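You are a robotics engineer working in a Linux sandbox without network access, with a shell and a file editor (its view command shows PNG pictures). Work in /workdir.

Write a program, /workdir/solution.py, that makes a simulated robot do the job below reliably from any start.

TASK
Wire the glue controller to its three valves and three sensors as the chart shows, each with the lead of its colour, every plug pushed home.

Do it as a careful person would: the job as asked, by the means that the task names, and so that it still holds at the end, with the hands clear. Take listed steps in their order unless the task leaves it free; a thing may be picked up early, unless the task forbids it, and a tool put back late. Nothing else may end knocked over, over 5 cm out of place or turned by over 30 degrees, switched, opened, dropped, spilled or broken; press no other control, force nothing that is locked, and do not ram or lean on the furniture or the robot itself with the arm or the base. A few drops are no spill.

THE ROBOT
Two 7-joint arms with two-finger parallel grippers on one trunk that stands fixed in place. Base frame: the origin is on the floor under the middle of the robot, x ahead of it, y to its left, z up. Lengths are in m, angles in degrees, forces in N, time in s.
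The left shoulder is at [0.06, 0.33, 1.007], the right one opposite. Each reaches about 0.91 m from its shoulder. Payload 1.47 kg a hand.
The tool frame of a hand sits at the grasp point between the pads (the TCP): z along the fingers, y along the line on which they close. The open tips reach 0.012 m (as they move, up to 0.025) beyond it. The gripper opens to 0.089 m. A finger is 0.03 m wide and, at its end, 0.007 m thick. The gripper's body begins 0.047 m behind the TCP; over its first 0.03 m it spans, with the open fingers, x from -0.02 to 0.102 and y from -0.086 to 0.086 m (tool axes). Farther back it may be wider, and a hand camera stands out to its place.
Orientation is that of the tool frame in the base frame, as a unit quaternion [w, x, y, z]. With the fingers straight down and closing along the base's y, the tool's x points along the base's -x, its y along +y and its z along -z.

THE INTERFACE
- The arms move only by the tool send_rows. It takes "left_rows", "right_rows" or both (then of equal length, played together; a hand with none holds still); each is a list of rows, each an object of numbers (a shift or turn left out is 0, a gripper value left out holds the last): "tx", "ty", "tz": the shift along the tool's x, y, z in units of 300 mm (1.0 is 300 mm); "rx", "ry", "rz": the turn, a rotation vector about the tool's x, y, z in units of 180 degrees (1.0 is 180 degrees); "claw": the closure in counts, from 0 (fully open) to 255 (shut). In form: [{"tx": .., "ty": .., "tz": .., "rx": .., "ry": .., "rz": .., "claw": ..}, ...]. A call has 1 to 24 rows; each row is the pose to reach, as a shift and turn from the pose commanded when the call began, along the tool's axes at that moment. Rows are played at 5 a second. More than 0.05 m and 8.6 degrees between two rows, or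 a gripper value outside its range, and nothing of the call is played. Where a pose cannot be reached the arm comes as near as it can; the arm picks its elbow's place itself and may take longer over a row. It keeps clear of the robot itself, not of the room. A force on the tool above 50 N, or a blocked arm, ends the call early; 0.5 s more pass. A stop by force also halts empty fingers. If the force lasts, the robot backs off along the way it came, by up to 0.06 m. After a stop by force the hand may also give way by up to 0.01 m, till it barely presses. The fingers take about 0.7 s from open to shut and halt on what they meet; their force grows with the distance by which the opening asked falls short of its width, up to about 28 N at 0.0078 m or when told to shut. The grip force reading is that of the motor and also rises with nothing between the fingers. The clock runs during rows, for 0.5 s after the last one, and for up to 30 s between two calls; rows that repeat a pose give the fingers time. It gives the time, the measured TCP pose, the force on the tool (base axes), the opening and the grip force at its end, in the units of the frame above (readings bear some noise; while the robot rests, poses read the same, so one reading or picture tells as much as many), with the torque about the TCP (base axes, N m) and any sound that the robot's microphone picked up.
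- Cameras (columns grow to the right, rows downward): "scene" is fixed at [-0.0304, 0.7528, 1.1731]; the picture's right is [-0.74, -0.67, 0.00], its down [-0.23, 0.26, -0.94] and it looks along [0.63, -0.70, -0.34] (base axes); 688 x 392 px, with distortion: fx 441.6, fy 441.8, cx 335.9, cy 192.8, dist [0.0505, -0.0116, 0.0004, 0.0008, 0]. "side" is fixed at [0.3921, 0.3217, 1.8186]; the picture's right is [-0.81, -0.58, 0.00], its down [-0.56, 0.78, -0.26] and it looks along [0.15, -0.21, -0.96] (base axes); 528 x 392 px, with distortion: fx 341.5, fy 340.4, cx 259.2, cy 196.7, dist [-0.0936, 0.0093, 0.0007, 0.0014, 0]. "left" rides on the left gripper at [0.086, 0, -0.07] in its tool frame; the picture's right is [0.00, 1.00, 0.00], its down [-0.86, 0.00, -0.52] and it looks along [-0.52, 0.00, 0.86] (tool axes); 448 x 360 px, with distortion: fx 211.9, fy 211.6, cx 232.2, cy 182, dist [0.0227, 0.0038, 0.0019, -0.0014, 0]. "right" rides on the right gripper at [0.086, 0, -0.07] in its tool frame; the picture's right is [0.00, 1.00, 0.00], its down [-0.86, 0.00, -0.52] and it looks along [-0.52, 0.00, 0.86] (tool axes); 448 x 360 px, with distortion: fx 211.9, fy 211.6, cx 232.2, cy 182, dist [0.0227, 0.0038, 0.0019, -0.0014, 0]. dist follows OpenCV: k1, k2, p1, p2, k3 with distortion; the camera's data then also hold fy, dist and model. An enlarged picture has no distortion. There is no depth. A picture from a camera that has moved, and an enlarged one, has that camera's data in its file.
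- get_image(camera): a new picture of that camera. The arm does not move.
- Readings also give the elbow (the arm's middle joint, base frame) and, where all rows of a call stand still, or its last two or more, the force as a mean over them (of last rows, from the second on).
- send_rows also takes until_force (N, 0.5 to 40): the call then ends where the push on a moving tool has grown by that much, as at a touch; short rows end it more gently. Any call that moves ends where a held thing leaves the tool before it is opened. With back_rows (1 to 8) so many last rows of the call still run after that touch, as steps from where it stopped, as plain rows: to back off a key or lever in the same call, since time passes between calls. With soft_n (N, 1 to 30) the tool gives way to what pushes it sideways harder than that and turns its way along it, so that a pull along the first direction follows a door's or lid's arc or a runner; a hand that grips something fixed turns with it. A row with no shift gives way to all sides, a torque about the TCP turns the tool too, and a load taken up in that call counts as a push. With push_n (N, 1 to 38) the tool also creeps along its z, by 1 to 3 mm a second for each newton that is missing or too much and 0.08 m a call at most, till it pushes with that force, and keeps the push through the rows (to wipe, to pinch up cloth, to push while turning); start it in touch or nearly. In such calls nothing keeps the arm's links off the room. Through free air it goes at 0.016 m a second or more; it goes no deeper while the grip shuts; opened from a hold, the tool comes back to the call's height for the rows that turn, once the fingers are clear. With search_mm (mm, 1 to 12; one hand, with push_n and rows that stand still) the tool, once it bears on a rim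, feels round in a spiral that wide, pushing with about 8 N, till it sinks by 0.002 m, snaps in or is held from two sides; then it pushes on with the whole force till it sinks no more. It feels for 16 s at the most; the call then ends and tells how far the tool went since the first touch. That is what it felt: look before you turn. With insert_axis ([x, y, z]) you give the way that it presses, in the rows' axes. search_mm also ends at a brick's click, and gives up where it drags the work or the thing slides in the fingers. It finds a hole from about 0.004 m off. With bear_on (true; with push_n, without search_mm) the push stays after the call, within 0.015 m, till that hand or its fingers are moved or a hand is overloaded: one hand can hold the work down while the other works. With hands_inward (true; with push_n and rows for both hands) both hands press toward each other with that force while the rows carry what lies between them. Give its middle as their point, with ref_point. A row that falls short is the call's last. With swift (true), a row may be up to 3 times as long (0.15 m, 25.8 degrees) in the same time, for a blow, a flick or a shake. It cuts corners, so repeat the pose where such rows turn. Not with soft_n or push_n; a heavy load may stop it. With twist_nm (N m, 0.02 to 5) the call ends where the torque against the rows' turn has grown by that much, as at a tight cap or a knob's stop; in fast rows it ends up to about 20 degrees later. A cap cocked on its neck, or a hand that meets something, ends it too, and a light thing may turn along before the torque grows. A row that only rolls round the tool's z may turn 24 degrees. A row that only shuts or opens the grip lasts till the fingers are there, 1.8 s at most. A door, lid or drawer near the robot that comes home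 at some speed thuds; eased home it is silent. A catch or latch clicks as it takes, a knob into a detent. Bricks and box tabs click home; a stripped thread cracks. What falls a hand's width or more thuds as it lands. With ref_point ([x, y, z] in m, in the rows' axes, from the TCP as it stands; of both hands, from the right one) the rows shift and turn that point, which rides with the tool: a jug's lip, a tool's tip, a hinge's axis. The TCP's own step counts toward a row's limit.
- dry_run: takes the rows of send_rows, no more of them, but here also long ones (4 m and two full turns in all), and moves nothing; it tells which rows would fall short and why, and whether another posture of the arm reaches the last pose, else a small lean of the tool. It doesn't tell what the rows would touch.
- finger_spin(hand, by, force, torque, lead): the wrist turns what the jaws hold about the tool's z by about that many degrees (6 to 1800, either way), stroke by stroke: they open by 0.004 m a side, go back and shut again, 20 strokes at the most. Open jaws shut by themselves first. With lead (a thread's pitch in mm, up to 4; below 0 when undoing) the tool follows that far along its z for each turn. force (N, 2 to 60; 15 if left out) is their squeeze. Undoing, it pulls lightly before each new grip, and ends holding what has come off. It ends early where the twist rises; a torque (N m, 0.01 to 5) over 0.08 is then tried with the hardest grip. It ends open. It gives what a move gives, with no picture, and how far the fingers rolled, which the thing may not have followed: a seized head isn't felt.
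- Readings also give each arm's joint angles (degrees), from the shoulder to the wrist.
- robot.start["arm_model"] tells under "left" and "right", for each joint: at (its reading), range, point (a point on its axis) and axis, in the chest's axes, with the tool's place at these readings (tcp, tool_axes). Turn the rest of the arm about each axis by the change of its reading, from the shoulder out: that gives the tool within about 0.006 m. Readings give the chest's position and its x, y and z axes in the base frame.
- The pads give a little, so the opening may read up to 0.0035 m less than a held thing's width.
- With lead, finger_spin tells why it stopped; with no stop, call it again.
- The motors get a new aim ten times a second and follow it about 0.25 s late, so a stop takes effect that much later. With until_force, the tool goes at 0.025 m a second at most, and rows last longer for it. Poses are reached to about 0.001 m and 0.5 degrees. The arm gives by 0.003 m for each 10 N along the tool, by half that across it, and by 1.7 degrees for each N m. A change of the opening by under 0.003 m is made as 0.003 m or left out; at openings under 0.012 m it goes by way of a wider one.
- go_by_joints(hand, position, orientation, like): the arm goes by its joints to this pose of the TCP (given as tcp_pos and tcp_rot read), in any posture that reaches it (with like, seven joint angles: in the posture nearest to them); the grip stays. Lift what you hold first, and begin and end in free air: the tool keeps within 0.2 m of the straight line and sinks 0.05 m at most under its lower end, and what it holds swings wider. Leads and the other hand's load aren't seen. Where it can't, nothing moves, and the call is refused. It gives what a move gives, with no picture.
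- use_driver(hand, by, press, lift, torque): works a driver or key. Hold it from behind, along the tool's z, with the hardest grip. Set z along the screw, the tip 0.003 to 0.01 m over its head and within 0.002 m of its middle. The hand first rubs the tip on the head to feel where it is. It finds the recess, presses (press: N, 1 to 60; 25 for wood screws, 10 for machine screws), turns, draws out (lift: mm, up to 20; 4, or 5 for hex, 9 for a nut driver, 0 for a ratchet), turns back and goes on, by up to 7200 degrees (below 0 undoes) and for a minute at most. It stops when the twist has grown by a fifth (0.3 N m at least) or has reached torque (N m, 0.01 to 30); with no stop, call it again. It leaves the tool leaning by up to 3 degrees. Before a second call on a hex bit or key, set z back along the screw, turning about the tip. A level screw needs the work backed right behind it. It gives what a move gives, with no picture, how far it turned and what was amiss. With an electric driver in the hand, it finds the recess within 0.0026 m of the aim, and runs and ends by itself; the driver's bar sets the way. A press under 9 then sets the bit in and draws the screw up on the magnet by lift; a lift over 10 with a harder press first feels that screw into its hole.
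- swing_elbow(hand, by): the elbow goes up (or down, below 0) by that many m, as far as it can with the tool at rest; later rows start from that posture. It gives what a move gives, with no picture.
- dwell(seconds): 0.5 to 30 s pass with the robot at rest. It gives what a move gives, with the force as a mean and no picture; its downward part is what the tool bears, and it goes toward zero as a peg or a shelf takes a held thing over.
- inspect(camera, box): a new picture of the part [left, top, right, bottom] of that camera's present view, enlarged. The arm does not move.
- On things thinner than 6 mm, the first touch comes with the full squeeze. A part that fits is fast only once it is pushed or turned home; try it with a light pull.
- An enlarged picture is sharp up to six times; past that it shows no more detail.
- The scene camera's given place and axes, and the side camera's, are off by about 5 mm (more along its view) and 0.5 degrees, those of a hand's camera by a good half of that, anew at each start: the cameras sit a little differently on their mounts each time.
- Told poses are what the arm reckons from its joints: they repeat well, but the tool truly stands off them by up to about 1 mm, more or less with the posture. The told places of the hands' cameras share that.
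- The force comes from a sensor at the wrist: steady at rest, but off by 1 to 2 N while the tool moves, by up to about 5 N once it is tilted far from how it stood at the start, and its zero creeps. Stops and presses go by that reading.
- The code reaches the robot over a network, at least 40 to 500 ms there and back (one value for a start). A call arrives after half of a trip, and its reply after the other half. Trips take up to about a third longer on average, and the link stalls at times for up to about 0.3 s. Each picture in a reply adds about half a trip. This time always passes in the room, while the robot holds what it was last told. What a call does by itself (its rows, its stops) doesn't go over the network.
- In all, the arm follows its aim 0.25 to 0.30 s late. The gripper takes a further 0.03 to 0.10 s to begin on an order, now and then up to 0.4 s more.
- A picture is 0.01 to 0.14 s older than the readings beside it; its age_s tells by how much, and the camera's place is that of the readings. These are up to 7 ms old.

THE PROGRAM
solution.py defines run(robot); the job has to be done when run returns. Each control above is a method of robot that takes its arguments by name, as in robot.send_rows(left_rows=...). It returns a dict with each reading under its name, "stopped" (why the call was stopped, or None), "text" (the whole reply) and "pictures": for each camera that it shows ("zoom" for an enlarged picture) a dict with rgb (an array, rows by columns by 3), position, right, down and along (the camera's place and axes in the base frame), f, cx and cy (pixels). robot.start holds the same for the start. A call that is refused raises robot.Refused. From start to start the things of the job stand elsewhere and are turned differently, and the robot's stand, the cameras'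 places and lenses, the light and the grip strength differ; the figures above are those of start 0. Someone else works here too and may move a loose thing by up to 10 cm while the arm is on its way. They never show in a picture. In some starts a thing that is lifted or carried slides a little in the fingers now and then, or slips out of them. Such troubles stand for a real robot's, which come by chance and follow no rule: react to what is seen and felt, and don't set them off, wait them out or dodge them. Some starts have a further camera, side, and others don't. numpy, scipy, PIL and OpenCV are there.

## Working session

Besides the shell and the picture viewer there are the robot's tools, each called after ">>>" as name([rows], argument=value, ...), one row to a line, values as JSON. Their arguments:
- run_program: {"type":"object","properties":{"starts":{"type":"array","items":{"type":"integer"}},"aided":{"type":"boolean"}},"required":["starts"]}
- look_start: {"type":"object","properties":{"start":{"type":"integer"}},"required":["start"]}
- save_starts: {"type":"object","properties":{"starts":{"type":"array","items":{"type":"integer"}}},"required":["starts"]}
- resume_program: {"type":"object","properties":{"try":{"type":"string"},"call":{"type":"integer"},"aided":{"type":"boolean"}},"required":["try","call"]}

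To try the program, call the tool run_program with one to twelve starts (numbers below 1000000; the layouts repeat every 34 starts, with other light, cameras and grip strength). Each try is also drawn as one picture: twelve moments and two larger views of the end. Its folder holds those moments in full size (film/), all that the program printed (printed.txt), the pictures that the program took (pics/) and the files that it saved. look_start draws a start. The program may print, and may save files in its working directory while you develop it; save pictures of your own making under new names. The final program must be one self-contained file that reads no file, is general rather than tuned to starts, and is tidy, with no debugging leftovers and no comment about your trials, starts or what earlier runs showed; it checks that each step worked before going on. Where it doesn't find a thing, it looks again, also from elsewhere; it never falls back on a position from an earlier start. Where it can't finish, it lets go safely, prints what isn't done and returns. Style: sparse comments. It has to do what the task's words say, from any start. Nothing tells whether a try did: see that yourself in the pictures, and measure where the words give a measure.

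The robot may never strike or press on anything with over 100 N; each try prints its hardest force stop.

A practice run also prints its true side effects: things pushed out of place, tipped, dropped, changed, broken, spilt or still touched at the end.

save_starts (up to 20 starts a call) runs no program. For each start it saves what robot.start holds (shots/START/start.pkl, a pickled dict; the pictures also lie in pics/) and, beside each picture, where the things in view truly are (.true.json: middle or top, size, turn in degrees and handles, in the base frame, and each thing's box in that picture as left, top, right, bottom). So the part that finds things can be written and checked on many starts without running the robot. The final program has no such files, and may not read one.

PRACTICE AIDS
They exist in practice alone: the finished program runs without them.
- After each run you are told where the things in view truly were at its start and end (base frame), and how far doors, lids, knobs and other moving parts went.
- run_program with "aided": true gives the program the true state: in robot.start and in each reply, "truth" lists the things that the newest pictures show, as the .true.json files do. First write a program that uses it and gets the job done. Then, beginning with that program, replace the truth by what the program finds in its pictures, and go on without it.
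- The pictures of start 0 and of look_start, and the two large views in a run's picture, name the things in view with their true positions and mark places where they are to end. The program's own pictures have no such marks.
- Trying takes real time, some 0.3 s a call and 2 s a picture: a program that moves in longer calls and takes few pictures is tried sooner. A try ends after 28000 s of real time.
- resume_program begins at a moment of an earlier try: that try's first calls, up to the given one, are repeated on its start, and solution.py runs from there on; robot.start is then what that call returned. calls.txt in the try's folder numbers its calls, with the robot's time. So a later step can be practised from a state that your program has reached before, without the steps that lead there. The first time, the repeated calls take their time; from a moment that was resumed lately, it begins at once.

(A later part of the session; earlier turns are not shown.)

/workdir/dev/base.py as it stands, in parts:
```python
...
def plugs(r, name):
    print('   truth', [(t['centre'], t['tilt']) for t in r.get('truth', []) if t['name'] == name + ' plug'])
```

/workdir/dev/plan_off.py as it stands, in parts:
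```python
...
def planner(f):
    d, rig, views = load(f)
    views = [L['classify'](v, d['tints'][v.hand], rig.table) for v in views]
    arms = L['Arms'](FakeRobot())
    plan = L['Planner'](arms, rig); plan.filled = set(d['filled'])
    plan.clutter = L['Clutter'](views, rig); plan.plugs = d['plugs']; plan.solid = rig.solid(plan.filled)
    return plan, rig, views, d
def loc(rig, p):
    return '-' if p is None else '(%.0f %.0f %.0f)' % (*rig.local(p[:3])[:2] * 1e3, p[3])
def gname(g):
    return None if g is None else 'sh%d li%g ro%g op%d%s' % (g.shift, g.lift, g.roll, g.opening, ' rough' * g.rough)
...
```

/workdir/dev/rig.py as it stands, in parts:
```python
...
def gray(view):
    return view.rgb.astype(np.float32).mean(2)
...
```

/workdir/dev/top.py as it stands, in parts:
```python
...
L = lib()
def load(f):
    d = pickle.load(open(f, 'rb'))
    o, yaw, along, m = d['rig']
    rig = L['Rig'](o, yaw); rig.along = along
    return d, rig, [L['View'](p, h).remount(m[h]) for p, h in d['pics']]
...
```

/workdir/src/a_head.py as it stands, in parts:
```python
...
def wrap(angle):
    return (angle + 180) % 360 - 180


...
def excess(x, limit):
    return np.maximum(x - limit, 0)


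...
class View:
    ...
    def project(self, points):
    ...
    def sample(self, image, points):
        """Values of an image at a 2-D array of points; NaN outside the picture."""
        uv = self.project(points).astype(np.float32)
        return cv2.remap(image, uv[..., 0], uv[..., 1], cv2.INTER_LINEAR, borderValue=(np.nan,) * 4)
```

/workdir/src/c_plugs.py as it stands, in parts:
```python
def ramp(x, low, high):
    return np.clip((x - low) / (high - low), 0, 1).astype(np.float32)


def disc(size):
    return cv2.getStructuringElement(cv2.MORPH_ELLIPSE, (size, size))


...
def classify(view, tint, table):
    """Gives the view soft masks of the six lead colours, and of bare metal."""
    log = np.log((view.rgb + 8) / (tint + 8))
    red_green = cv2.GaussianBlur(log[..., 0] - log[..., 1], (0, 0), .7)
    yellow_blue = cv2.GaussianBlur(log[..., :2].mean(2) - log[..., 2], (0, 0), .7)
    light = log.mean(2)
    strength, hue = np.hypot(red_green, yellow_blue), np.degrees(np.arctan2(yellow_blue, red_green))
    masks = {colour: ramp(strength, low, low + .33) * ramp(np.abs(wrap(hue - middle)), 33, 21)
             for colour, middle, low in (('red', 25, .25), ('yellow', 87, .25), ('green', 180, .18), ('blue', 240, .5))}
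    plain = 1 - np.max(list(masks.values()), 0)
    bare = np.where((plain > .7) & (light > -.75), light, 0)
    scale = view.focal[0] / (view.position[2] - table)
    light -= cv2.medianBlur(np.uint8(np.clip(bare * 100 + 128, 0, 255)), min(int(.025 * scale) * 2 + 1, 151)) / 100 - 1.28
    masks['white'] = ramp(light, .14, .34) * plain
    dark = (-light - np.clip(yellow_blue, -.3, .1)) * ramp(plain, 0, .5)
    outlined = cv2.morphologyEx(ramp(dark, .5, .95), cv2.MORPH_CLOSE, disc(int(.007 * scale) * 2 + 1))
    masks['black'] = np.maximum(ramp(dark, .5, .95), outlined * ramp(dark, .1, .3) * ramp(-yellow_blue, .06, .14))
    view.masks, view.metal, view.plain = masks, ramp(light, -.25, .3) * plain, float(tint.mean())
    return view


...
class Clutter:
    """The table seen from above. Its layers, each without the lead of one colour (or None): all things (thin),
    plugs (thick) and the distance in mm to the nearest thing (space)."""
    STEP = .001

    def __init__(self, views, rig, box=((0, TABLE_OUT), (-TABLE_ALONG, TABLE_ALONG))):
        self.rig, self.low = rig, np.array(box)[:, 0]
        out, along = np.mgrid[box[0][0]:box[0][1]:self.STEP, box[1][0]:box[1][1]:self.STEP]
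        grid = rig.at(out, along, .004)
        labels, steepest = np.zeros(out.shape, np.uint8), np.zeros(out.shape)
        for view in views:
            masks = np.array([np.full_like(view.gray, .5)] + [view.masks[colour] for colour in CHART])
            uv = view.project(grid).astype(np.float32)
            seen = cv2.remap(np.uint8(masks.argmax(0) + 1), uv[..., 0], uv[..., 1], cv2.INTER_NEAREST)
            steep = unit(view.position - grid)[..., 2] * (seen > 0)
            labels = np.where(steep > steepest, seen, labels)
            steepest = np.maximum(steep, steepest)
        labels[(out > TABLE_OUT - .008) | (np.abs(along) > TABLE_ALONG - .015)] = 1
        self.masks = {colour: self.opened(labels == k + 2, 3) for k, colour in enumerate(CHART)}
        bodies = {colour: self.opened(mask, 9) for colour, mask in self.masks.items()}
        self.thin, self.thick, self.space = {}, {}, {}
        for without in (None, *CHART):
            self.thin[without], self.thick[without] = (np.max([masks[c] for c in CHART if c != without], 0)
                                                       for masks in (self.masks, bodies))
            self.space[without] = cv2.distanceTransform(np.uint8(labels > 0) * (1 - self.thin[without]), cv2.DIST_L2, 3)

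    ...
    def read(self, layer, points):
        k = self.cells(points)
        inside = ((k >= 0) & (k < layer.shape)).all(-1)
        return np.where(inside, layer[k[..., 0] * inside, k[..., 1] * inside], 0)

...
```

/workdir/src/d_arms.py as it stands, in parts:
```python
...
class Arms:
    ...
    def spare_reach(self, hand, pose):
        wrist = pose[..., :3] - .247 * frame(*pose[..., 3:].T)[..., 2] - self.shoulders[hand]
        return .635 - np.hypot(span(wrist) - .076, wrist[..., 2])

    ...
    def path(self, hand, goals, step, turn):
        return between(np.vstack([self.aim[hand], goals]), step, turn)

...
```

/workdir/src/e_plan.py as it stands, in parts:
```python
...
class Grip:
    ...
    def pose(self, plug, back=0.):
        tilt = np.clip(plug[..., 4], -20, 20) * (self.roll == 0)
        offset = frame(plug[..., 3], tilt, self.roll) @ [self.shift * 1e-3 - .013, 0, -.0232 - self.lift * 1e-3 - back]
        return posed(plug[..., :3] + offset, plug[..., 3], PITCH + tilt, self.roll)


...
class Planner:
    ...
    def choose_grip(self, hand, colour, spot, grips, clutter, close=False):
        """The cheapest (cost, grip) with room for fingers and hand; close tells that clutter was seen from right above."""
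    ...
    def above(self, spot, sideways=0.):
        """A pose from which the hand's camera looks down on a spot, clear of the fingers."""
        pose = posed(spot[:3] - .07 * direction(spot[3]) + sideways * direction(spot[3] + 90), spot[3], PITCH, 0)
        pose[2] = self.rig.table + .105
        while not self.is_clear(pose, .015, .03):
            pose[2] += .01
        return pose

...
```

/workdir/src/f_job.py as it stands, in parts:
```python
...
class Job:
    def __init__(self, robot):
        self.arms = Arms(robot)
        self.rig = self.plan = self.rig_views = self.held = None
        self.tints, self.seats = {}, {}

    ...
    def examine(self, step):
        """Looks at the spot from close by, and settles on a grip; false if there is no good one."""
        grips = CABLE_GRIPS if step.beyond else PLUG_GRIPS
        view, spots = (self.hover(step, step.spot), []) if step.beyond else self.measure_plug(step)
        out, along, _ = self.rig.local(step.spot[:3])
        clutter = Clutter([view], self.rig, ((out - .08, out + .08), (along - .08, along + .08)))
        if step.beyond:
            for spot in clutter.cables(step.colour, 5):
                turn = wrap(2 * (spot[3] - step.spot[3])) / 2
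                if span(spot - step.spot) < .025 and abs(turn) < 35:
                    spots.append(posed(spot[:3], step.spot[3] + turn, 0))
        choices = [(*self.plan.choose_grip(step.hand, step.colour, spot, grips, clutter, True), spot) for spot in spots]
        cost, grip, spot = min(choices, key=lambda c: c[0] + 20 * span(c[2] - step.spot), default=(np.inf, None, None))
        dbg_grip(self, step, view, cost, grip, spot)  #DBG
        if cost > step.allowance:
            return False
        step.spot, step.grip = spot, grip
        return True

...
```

View /tmp/a.png

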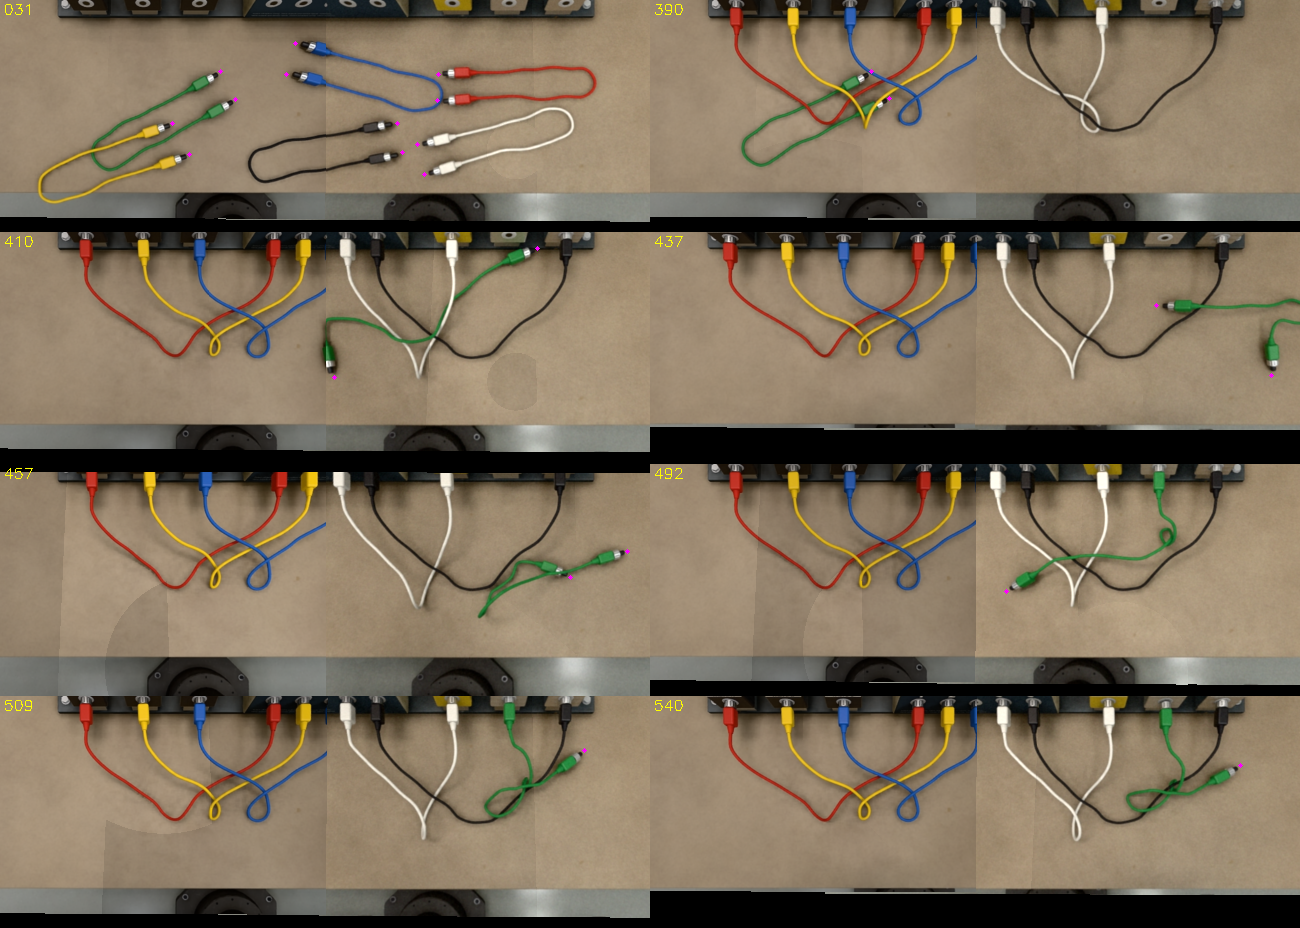

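View /tmp/b.png

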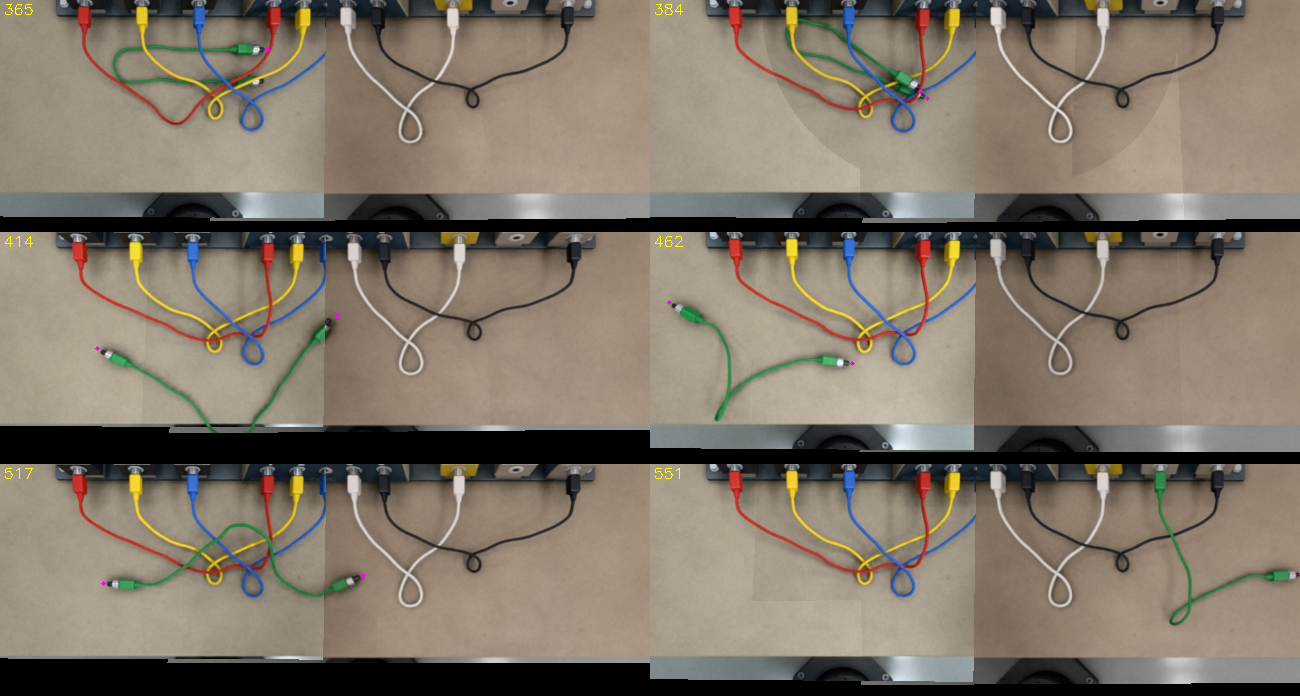

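```bash
cd /workdir; python3 dev/plan_off.py runs/020_start10/492_map.pkl runs/020_start10/410_map.pkl runs/020_start10/437_map.pkl; cat > /tmp/t3.py <<'E'
import sys; sys.path.insert(0,'/workdir/dev')
from plan_off import *
plan, rig, views, d = planner(sys.argv[1]); c=sys.argv[2]
for p in plan.plugs[c]:
  for h in ('left','right'):
    print(loc(rig,p),h,[(gname(g),'%.3f %.3f %.1f'%(plan.arms.spare_reach(h,g.pose(p)),L['room'](g.pose(p),g.opening*1e-3,plan.solid),plan.choose_grip(h,c,p,[g],plan.clutter)[0])) for g in L['PLUG_GRIPS'][:5]])
E
python3 /tmp/t3.py runs/020_start10/492_map.pkl green; grep dry runs/020_start10/log.txt | cut -c1-400
```

```text
runs/020_start10/492_map.pkl load 0.2 plan 0.2 x [0.581 0.021 0.792] {'valve B', 'encoder', 'port 2', 'port 6', 'port 3', 'valve C', 'port 5', 'pressure', 'port 1', 'valve A', 'photo eye'}
   green:(156 -79 121)
    green left cost 1.9 (156 -79 121) sh0 li3.8 ro0 op24 beyond 0.00 -> port 4 landing -
    green right cost 2.8 (117 -216 83) sh13 li-0.5 ro0 op16 rough beyond 0.15 -> (130 -420 -90) landing -
    green right cost 3.1 (119 -232 84) sh13 li-0.5 ro0 op16 rough beyond 0.17 -> (130 -420 -90) landing -
    green right cost 3.3 (120 -242 84) sh13 li-0.5 ro0 op16 rough beyond 0.18 -> (130 -420 -90) landing -
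    green left cost 4.1 (156 -79 121) sh0 li3.8 ro0 op24 beyond 0.00 -> (130 10 105) landing -
    green left cost 4.8 (112 -284 -60) sh13 li-0.5 ro0 op16 rough beyond 0.22 back -> (110 -240 90) landing -
       [ 0.149 -0.09   0.105] [121.  30.   0.] spare 0.042 room 0.077
       [ 0.132 -0.056  0.144] [60. 30.  0.] spare 0.128 room 0.095
       [ 0.115 -0.021  0.105] [-0. 30.  0.] spare 0.273 room 0.064
       [ 0.095 -0.021  0.075] [-0. 30.  0.] spare 0.263 room 0.039
runs/020_start10/410_map.pkl load 0.2 plan 0.4 x [0.581 0.021 0.792] {'valve B', 'port 2', 'valve C', 'port 6', 'port 3', 'port 5', 'pressure', 'port 1', 'valve A', 'photo eye'}
   green:(170 -7 193),(9 -308 292)
    green left cost 5.3 (60 -225 -49) sh13 li-0.5 ro0 op12 rough beyond 0.10 -> (120 -460 -90) landing (120 -410 90)
    green right cost 5.3 (60 -225 -49) sh13 li-0.5 ro0 op12 rough beyond 0.10 -> (130 -430 90) landing (130 -480 -90)
    green left cost 6.8 (110 -49 78) sh13 li-0.5 ro0 op16 rough beyond 0.25 -> (130 -480 -90) landing (130 -400 90)
    green right cost 6.8 (110 -49 78) sh13 li-0.5 ro0 op16 rough beyond 0.25 -> (120 -410 90) landing (120 -480 -90)
    green right cost 6.8 (108 -35 86) sh13 li-0.5 ro0 op16 rough beyond 0.25 -> (120 -420 90) landing (120 -480 -90)
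    green left cost 6.8 (108 -35 86) sh13 li-0.5 ro0 op16 rough beyond 0.25 -> (110 -470 -90) landing (110 -420 90)
       [ 0.1   -0.225  0.1  ] [-49.  30.   0.] spare 0.152 room 0.046
       [ 0.127 -0.045  0.404] [-42.  30.   0.] spare 0.153 room 0.227
       [ 0.121 -0.38   0.412] [-60.  85.   0.] spare 0.132 room 0.247
       [ 0.121 -0.38   0.357] [-60.  85.   0.] spare 0.147 room 0.213
       [ 0.121 -0.44   0.297] [-60.  85.   0.] spare 0.105 room 0.166
       [ 0.12  -0.46   0.277] [-90.  30.   0.] spare -0.085 room 0.171
       [ 0.12  -0.46   0.192] [-90.  30.   0.] spare -0.063 room 0.111
       [ 0.12  -0.359  0.056] [-90.  30.   0.] spare 0.035 room 0.044
runs/020_start10/437_map.pkl load 0.2 plan 0.2 x [0.581 0.021 0.792] {'valve B', 'port 2', 'valve C', 'port 6', 'port 3', 'port 5', 'pressure', 'port 1', 'valve A', 'photo eye'}
   green:(88 -325 89),(165 -471 184)
    green right cost 5.4 (90 -403 92) sh13 li-0.5 ro0 op16 rough beyond 0.08 -> (110 -440 -60) landing (140 -370 109)
    green right cost 5.4 (89 -390 88) sh13 li-0.5 ro0 op16 rough beyond 0.07 -> (110 -440 -60) landing (150 -360 115)
    green right cost 5.4 (89 -405 92) sh13 li-0.5 ro0 op16 rough beyond 0.08 -> (100 -440 -60) landing (140 -370 120)
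       [ 0.1   -0.403  0.1  ] [92. 30.  0.] spare 0.248 room 0.051
       [ 0.111 -0.489  0.425] [-19.  30.   0.] spare 0.196 room 0.287
       [ 0.092 -0.343  0.433] [ 1. 30.  0.] spare 0.191 room 0.234
       [ 0.092 -0.343  0.378] [ 1. 30.  0.] spare 0.237 room 0.221
       [ 0.072 -0.4    0.318] [ 1. 30.  0.] spare 0.269 room 0.160
       [ 0.11  -0.44   0.263] [-60.  30.   0.] spare 0.290 room 0.147
       [ 0.11 -0.44  0.17] [-60.  30.   0.] spare 0.337 room 0.098
       [ 0.15  -0.371  0.056] [-60.  30.   0.] spare 0.389 room 0.079
(156 -79 121) left [('sh0 li0 ro0 op29', '0.044 0.040 8.0'), ('sh0 li0 ro0 op22', '0.044 0.040 8.3'), ('sh3 li0 ro0 op22', '0.047 0.041 9.2'), ('sh-3 li0 ro0 op22', '0.041 0.039 7.1'), ('sh0 li3.8 ro0 op24', '0.044 0.040 5.3')]
(156 -79 121) right [('sh0 li0 ro0 op29', '0.248 0.040 8.0'), ('sh0 li0 ro0 op22', '0.248 0.040 8.3'), ('sh3 li0 ro0 op22', '0.249 0.041 9.2'), ('sh-3 li0 ro0 op22', '0.248 0.039 7.1'), ('sh0 li3.8 ro0 op24', '0.249 0.040 5.3')]
[411 839] dry left hand would fall short: row 11, 12, 13 (row 11: the arm is stretched; short by 0.016 m and 20.0 degrees; another posture of the arm reaches the last pose)
[493 1019] dry left hand would fall short: row 3 (row 3: the arm is stretched; short by 0.016 m and 4.0 degrees; another posture of the arm reaches the last pose)
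```

```bash
cd /workdir; python3 /tmp/t3.py runs/020_start10/410_map.pkl green;  python3 /tmp/t3.py runs/020_start10/437_map.pkl green; cat > /tmp/t4.py <<'E'
import sys; sys.path.insert(0,'/workdir/dev')
from plan_off import *
import cv2
ims=[]
for f in sys.argv[1:]:
    plan, rig, views, d = planner(f)
    C=plan.clutter; img=np.full(C.thin[None].shape+(3,),120,np.uint8)
    for c,col in dict(red=(0,0,255),yellow=(0,255,255),blue=(255,0,0),green=(0,200,0),white=(255,255,255),black=(0,0,0)).items(): img[C.masks[c]>0]=col
    ims.append(img[:,::-1])
cv2.imwrite('/tmp/a.png',np.vstack(ims))
E
python3 /tmp/t4.py runs/020_start10/410_map.pkl runs/020_start10/437_map.pkl runs/020_start10/492_map.pkl
```

```text
(170 -7 193) left [('sh0 li0 ro0 op29', '0.148 0.029 8.2'), ('sh0 li0 ro0 op22', '0.148 0.029 8.5'), ('sh3 li0 ro0 op22', '0.150 0.031 9.3'), ('sh-3 li0 ro0 op22', '0.146 0.027 7.6'), ('sh0 li3.8 ro0 op24', '0.148 0.032 9.1')]
(170 -7 193) right [('sh0 li0 ro0 op29', '0.098 0.029 8.2'), ('sh0 li0 ro0 op22', '0.098 0.029 8.5'), ('sh3 li0 ro0 op22', '0.101 0.031 9.3'), ('sh-3 li0 ro0 op22', '0.096 0.027 7.6'), ('sh0 li3.8 ro0 op24', '0.098 0.032 9.1')]
(9 -308 292) left [('sh0 li0 ro0 op29', '0.038 0.000 inf'), ('sh0 li0 ro0 op22', '0.038 0.000 inf'), ('sh3 li0 ro0 op22', '0.035 0.000 inf'), ('sh-3 li0 ro0 op22', '0.041 0.000 inf'), ('sh0 li3.8 ro0 op24', '0.038 0.000 inf')]
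(9 -308 292) right [('sh0 li0 ro0 op29', '0.220 0.000 inf'), ('sh0 li0 ro0 op22', '0.220 0.000 inf'), ('sh3 li0 ro0 op22', '0.219 0.000 inf'), ('sh-3 li0 ro0 op22', '0.220 0.000 inf'), ('sh0 li3.8 ro0 op24', '0.220 0.000 inf')]
(88 -325 89) left [('sh0 li0 ro0 op29', '-0.172 0.001 inf'), ('sh0 li0 ro0 op22', '-0.172 0.001 inf'), ('sh3 li0 ro0 op22', '-0.169 0.003 inf'), ('sh-3 li0 ro0 op22', '-0.174 0.001 inf'), ('sh0 li3.8 ro0 op24', '-0.172 0.004 inf')]
(88 -325 89) right [('sh0 li0 ro0 op29', '0.265 0.001 inf'), ('sh0 li0 ro0 op22', '0.265 0.001 inf'), ('sh3 li0 ro0 op22', '0.266 0.003 6.3'), ('sh-3 li0 ro0 op22', '0.265 0.001 inf'), ('sh0 li3.8 ro0 op24', '0.266 0.004 4.8')]
(165 -471 184) left [('sh0 li0 ro0 op29', '-0.203 0.036 inf'), ('sh0 li0 ro0 op22', '-0.203 0.036 inf'), ('sh3 li0 ro0 op22', '-0.201 0.038 inf'), ('sh-3 li0 ro0 op22', '-0.204 0.033 inf'), ('sh0 li3.8 ro0 op24', '-0.203 0.038 inf')]
(165 -471 184) right [('sh0 li0 ro0 op29', '0.206 0.036 9.5'), ('sh0 li0 ro0 op22', '0.206 0.036 9.8'), ('sh3 li0 ro0 op22', '0.209 0.038 10.5'), ('sh-3 li0 ro0 op22', '0.204 0.033 8.9'), ('sh0 li3.8 ro0 op24', '0.207 0.038 9.1')]
```

View /tmp/a.png

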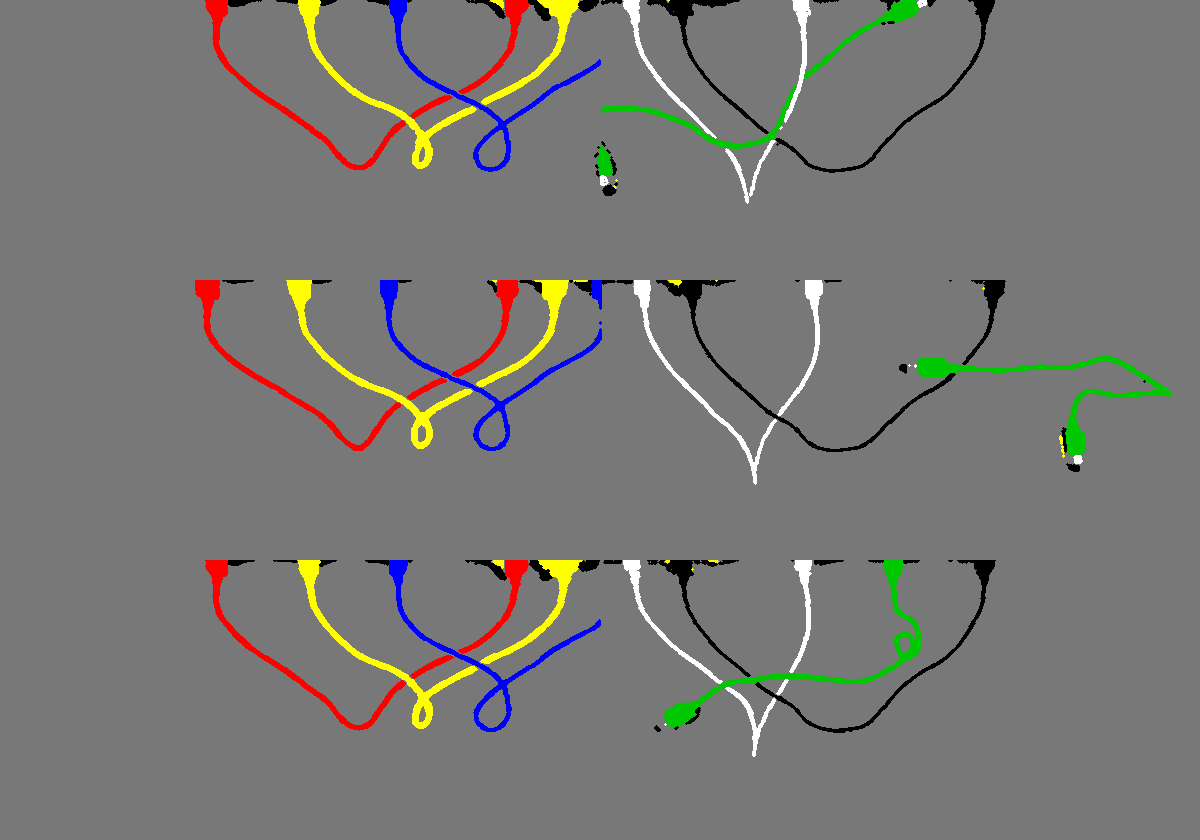

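```bash
cd /workdir; cat > /tmp/t5.py <<'E'
import sys; sys.path.insert(0,'/workdir/dev')
from plan_off import *
import cv2
def crop(f,out,al):
    d, rig, views = load(f)
    views = [L['classify'](v, d['tints'][v.hand], rig.table) for v in views]
    p=rig.at(out,al,.004)
    v=max([v for v in views if (v.project(p)>10).all() and (v.project(p)<np.array(v.gray.shape[::-1])-10).all()],key=lambda v:L['unit'](v.position-p)[2])
    o,a=np.mgrid[out-.04:out+.04:.0003,al+.04:al-.04:-.0003]; g=rig.at(o,a,.004)
    rgb=np.nan_to_num(v.sample(v.rgb,g)); light=np.log((rgb+8)/(d['tints'][v.hand]+8)).mean(2)
    lm=cv2.applyColorMap(np.uint8(np.clip(-light/2.5*255,0,255)),cv2.COLORMAP_JET)
    b=np.nan_to_num(v.sample(v.masks['black'],g)); y=np.nan_to_num(v.sample(v.masks['yellow'],g))
    return np.vstack([np.uint8(rgb[...,::-1])[:266,:266],lm[:266,:266],np.uint8(np.dstack([b,b*.5+y*.5,y])*255)[:266,:266]])
cv2.imwrite('/tmp/a.png',np.hstack([crop('runs/020_start10/410_map.pkl',.17,-.007),crop('runs/020_start10/437_map.pkl',.165,-.471),crop('runs/020_start10/492_map.pkl',.156,-.079),crop('runs/020_start10/492_map.pkl',.14,-.30),crop('runs/020_start7/590_hover.pkl',.127,.326),crop('runs/020_start12/468_hover.pkl',.101,.455)]))
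E
python3 /tmp/t5.py
```

```text
(no output)
```

View /tmp/a.png

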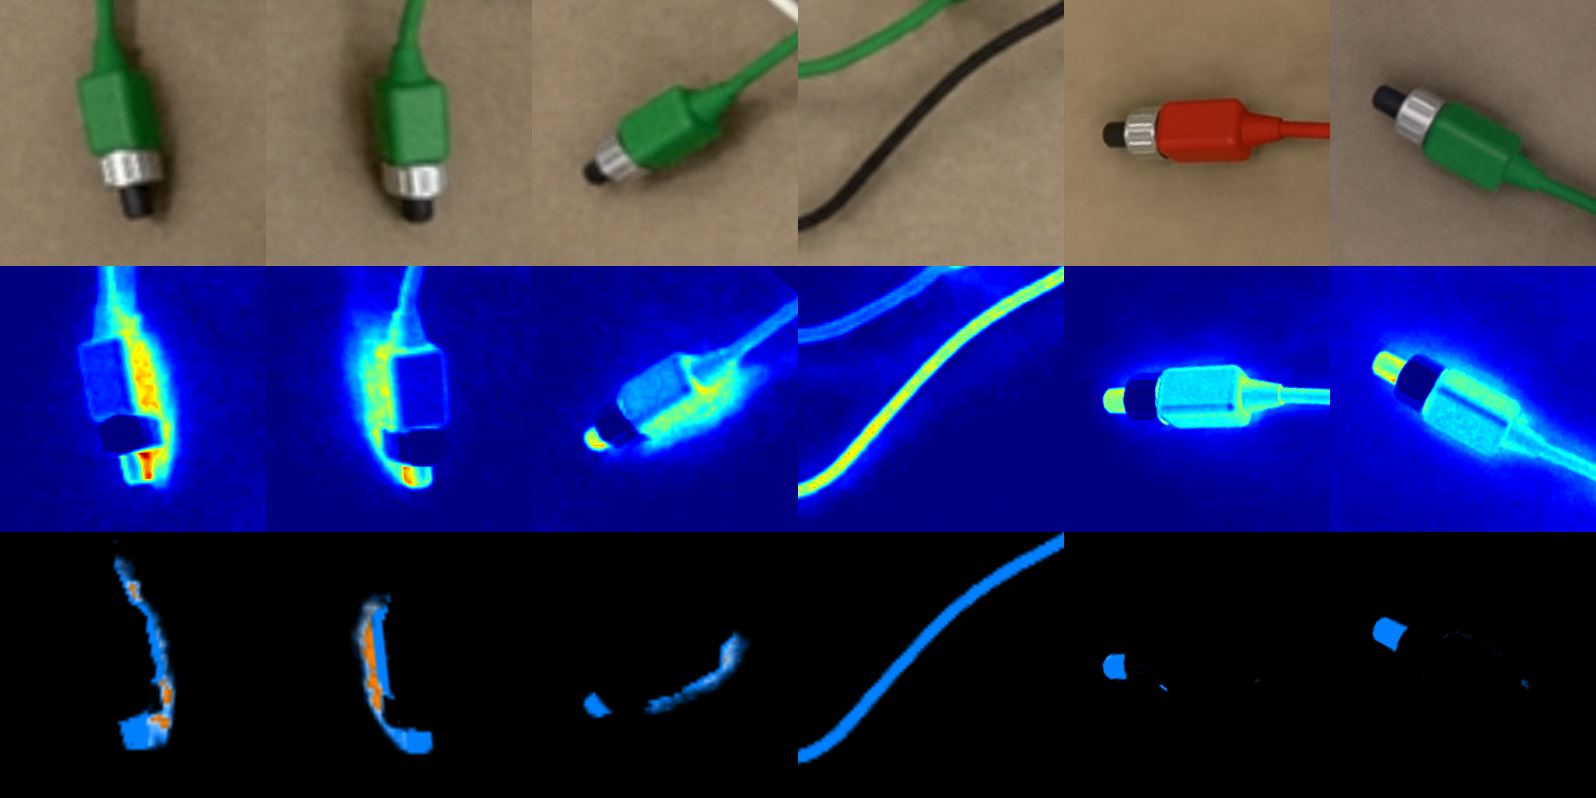

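```bash
cd /workdir; mkdir -p old/v3 && cp -r src old/v3/; python3 - <<'E'
def edit(p, *pairs):
    s=open(p).read()
    for a,b in pairs:
        if isinstance(a,tuple):
            i=s.index(a[0]); j=s.index(a[1],i); s=s[:i]+b+s[j:]
        else:
            assert s.count(a)==1,(p,a,s.count(a)); s=s.replace(a,b)
    open(p,'w').write(s)
import inspect
open('dev/edit.py','w').write('''def edit(p, *pairs):
    p='/workdir/src/'+p; s=open(p).read()
    for a,b in pairs:
        if isinstance(a,tuple):
            i=s.index(a[0]); j=s.index(a[1],i); s=s[:i]+b+s[j:]
        else:
            assert s.count(a)==1,(p,a,s.count(a)); s=s.replace(a,b)
    open(p,'w').write(s)
''')
edit('src/c_plugs.py',
(("    masks = {colour: ramp(strength","    plain = 1"),'''    hues = (('red', 25, .25), ('yellow', 87, .25 + .5 * excess(-light, .4)), ('green', 180, .18), ('blue', 240, .5))
    masks = {colour: ramp(strength, low, low + .33) * ramp(np.abs(wrap(hue - middle)), 33, 21) for colour, middle, low in hues}
'''),
("* ramp(plain, 0, .5)\n","* ramp(plain, 0, .5) * ramp(yellow_blue, .15, 0)\n"))
E
python3 /tmp/t4.py runs/020_start10/410_map.pkl runs/020_start10/437_map.pkl runs/020_start9/165_map.pkl runs/020_start7/307_map.pkl; python3 dev/det.py runs/018_start[039]/*_map.pkl > /tmp/d1b.txt & python3 dev/det.py runs/018_start[45]/*_map.pkl > /tmp/d2b.txt; wait; diff /tmp/d1.txt /tmp/d1b.txt; diff /tmp/d2.txt /tmp/d2b.txt
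```

```text
1,5c1,4
< 018_start0/125_map.pkl ['black low 0.72']
< 018_start0/190_map.pkl ['black 1/2 [(0.73, [175.0, -80.0])]']
< 018_start0/326_map.pkl ['red 3/2 [(0.99, [141.0, -321.0]), (0.86, [98.0, 8.0]), (0.65, [160.0, -82.0])]', 'red off 16', 'black low 0.69']
< 018_start0/336_map.pkl ['red 4/2 [(0.97, [141.0, -322.0]), (0.93, [99.0, 13.0]), (0.72, [157.0, -85.0]), (0.71, [97.0, 42.0])]', 'black low 0.65']
< 018_start0/346_map.pkl ['red 4/2 [(0.98, [141.0, -322.0]), (0.94, [99.0, 13.0]), (0.73, [158.0, -84.0]), (0.69, [97.0, 41.0])]', 'black low 0.65']
---
> 018_start0/190_map.pkl ['green 2/1 [(0.99, [111.0, -202.0]), (0.62, [195.0, -67.0])]']
> 018_start0/326_map.pkl ['red 3/2 [(0.99, [141.0, -321.0]), (0.86, [98.0, 8.0]), (0.69, [160.0, -80.0])]', 'red off 16', 'black low 0.67']
> 018_start0/336_map.pkl ['red 4/2 [(0.97, [141.0, -322.0]), (0.93, [99.0, 13.0]), (0.72, [157.0, -85.0]), (0.71, [97.0, 42.0])]', 'black low 0.67']
> 018_start0/346_map.pkl ['red 4/2 [(0.98, [141.0, -322.0]), (0.94, [99.0, 13.0]), (0.73, [158.0, -84.0]), (0.69, [97.0, 41.0])]', 'black low 0.67']
14c13,14
< 018_start9/302_map.pkl ['white low 0.72']
---
> 018_start0/585_map.pkl ['black low 0.72']
> 018_start9/302_map.pkl ['white low 0.71']
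18c18
< 018_start9/390_map.pkl ['red low 0.74', 'white 2/1 [(0.99, [211.0, -83.0]), (0.7, [9.0, -47.0])]']
---
> 018_start9/390_map.pkl ['red low 0.75', 'white 2/1 [(0.99, [211.0, -83.0]), (0.7, [9.0, -47.0])]']
2,9c2,9
< 018_start4/217_map.pkl ['red low 0.70']
< 018_start4/250_map.pkl ['red low 0.72']
< 018_start4/282_map.pkl ['red low 0.69']
< 018_start4/312_map.pkl ['red low 0.73']
< 018_start4/363_map.pkl ['red low 0.69']
< 018_start4/377_map.pkl ['blue 3/2 [(0.94, [181.0, -3.0]), (0.93, [185.0, -25.0]), (0.9, [182.0, 19.0])]', 'blue off 20']
< 018_start5/318_map.pkl ['red 1/2 [(0.82, [77.0, -194.0])]']
< 018_start5/350_map.pkl ['red 1/2 [(0.87, [78.0, -188.0])]']
---
> 018_start4/217_map.pkl ['red low 0.70', 'yellow 2/1 [(0.98, [197.0, 238.0]), (0.62, [15.0, 35.0])]']
> 018_start4/250_map.pkl ['red low 0.71']
> 018_start4/282_map.pkl ['red low 0.68']
> 018_start4/312_map.pkl ['red low 0.74']
> 018_start4/363_map.pkl ['red low 0.70']
> 018_start4/377_map.pkl ['blue 3/2 [(0.98, [183.0, -4.0]), (0.93, [184.0, -24.0]), (0.91, [182.0, 19.0])]', 'blue off 18']
> 018_start5/318_map.pkl ['red 1/2 [(0.8, [77.0, -195.0])]']
> 018_start5/350_map.pkl ['red 1/2 [(0.87, [79.0, -187.0])]']
11c11
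< 018_start5/435_map.pkl ['red low 0.65']
---
> 018_start5/435_map.pkl ['red low 0.73']
13c13
< 018_start5/464_map.pkl ['red 2/1 [(0.85, [77.0, 112.0]), (0.83, [79.0, 68.0])]', 'red off 33']
---
> 018_start5/464_map.pkl ['red 2/1 [(0.85, [77.0, 113.0]), (0.83, [79.0, 68.0])]', 'red off 33']
15,16c15,16
< 018_start5/482_map.pkl ['red off 32']
< 018_start5/494_map.pkl ['red off 32']
---
> 018_start5/482_map.pkl ['red low 0.75', 'red off 33']
> 018_start5/494_map.pkl ['red low 0.74', 'red off 32']
```

View /tmp/a.png

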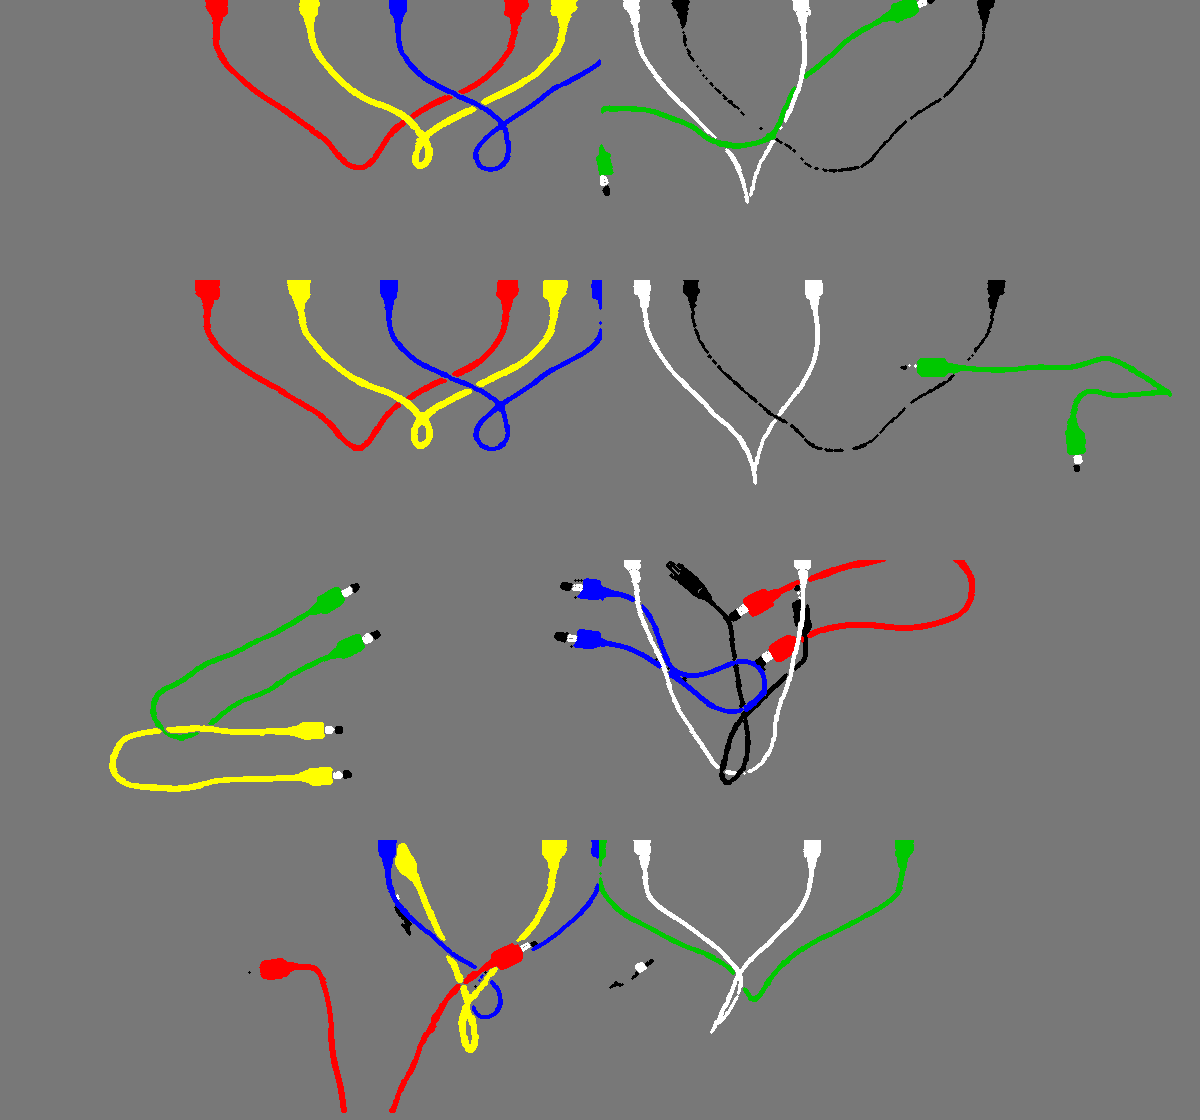

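```bash
cd /workdir; python3 - <<'E'
import sys; sys.path.insert(0,'dev')
from edit import edit
edit('c_plugs.py',
(" * ramp(yellow_blue, .15, 0)\n","\n"),
(('''    """The table seen from above.''','    STEP = .001'),'''    """The table seen from above. Its layers, each without the lead of one colour (or None): all things (thin),
    plugs (thick) and the distance in mm to the nearest thing (space). Dark within shadow mm of a plug is ignored."""
'''),
("    def __init__(self, views, rig, box=((0, TABLE_OUT), (-TABLE_ALONG, TABLE_ALONG))):","    def __init__(self, views, rig, box=((0, TABLE_OUT), (-TABLE_ALONG, TABLE_ALONG)), shadow=6):"),
(("            self.thin[without], self.thick[without] = (np.max","            self.space[without]"),'''            shade = cv2.dilate(bodies[without], disc(2 * shadow + 1)) if without else 0
            self.thin[without], self.thick[without] = (
                np.max([masks[c] > shade * (c == 'black') for c in CHART if c != without], 0).astype(np.uint8)
                for masks in (self.masks, bodies))
'''))
edit('f_job.py',("(along - .08, along + .08)))","(along - .08, along + .08)), 0)"))
E
python3 /tmp/t3.py runs/020_start10/410_map.pkl green;  python3 /tmp/t3.py runs/020_start10/437_map.pkl green;  python3 /tmp/t3.py runs/020_start10/492_map.pkl green; python3 /tmp/t4.py runs/020_start10/410_map.pkl runs/020_start7/030_map.pkl runs/020_start7/288_map.pkl runs/020_start7/307_map.pkl; python3 dev/top.py runs/020_start7 /tmp/b.png 288 307
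```

```text
(170 -7 193) left [('sh0 li0 ro0 op29', '0.148 0.029 4.2'), ('sh0 li0 ro0 op22', '0.148 0.029 4.5'), ('sh3 li0 ro0 op22', '0.150 0.031 7.0'), ('sh-3 li0 ro0 op22', '0.146 0.027 3.0'), ('sh0 li3.8 ro0 op24', '0.148 0.032 5.2')]
(170 -7 193) right [('sh0 li0 ro0 op29', '0.098 0.029 4.2'), ('sh0 li0 ro0 op22', '0.098 0.029 4.5'), ('sh3 li0 ro0 op22', '0.101 0.031 7.0'), ('sh-3 li0 ro0 op22', '0.096 0.027 3.0'), ('sh0 li3.8 ro0 op24', '0.098 0.032 5.2')]
(9 -308 292) left [('sh0 li0 ro0 op29', '0.038 0.000 inf'), ('sh0 li0 ro0 op22', '0.038 0.000 inf'), ('sh3 li0 ro0 op22', '0.035 0.000 inf'), ('sh-3 li0 ro0 op22', '0.041 0.000 inf'), ('sh0 li3.8 ro0 op24', '0.038 0.000 inf')]
(9 -308 292) right [('sh0 li0 ro0 op29', '0.220 0.000 inf'), ('sh0 li0 ro0 op22', '0.220 0.000 inf'), ('sh3 li0 ro0 op22', '0.219 0.000 inf'), ('sh-3 li0 ro0 op22', '0.220 0.000 inf'), ('sh0 li3.8 ro0 op24', '0.220 0.000 inf')]
(88 -325 89) left [('sh0 li0 ro0 op29', '-0.172 0.001 inf'), ('sh0 li0 ro0 op22', '-0.172 0.001 inf'), ('sh3 li0 ro0 op22', '-0.169 0.003 inf'), ('sh-3 li0 ro0 op22', '-0.174 0.001 inf'), ('sh0 li3.8 ro0 op24', '-0.172 0.004 inf')]
(88 -325 89) right [('sh0 li0 ro0 op29', '0.265 0.001 inf'), ('sh0 li0 ro0 op22', '0.265 0.001 inf'), ('sh3 li0 ro0 op22', '0.266 0.003 4.3'), ('sh-3 li0 ro0 op22', '0.265 0.001 inf'), ('sh0 li3.8 ro0 op24', '0.266 0.004 1.5')]
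(165 -471 184) left [('sh0 li0 ro0 op29', '-0.203 0.036 inf'), ('sh0 li0 ro0 op22', '-0.203 0.036 inf'), ('sh3 li0 ro0 op22', '-0.201 0.038 inf'), ('sh-3 li0 ro0 op22', '-0.204 0.033 inf'), ('sh0 li3.8 ro0 op24', '-0.203 0.038 inf')]
(165 -471 184) right [('sh0 li0 ro0 op29', '0.206 0.036 1.3'), ('sh0 li0 ro0 op22', '0.206 0.036 1.6'), ('sh3 li0 ro0 op22', '0.209 0.038 2.0'), ('sh-3 li0 ro0 op22', '0.204 0.033 0.9'), ('sh0 li3.8 ro0 op24', '0.207 0.038 1.1')]
(156 -79 121) left [('sh0 li0 ro0 op29', '0.044 0.040 0.0'), ('sh0 li0 ro0 op22', '0.044 0.040 0.3'), ('sh3 li0 ro0 op22', '0.047 0.041 0.5'), ('sh-3 li0 ro0 op22', '0.041 0.039 0.5'), ('sh0 li3.8 ro0 op24', '0.044 0.040 1.0')]
(156 -79 121) right [('sh0 li0 ro0 op29', '0.248 0.040 0.0'), ('sh0 li0 ro0 op22', '0.248 0.040 0.3'), ('sh3 li0 ro0 op22', '0.249 0.041 0.5'), ('sh-3 li0 ro0 op22', '0.248 0.039 0.5'), ('sh0 li3.8 ro0 op24', '0.249 0.040 1.0')]
```

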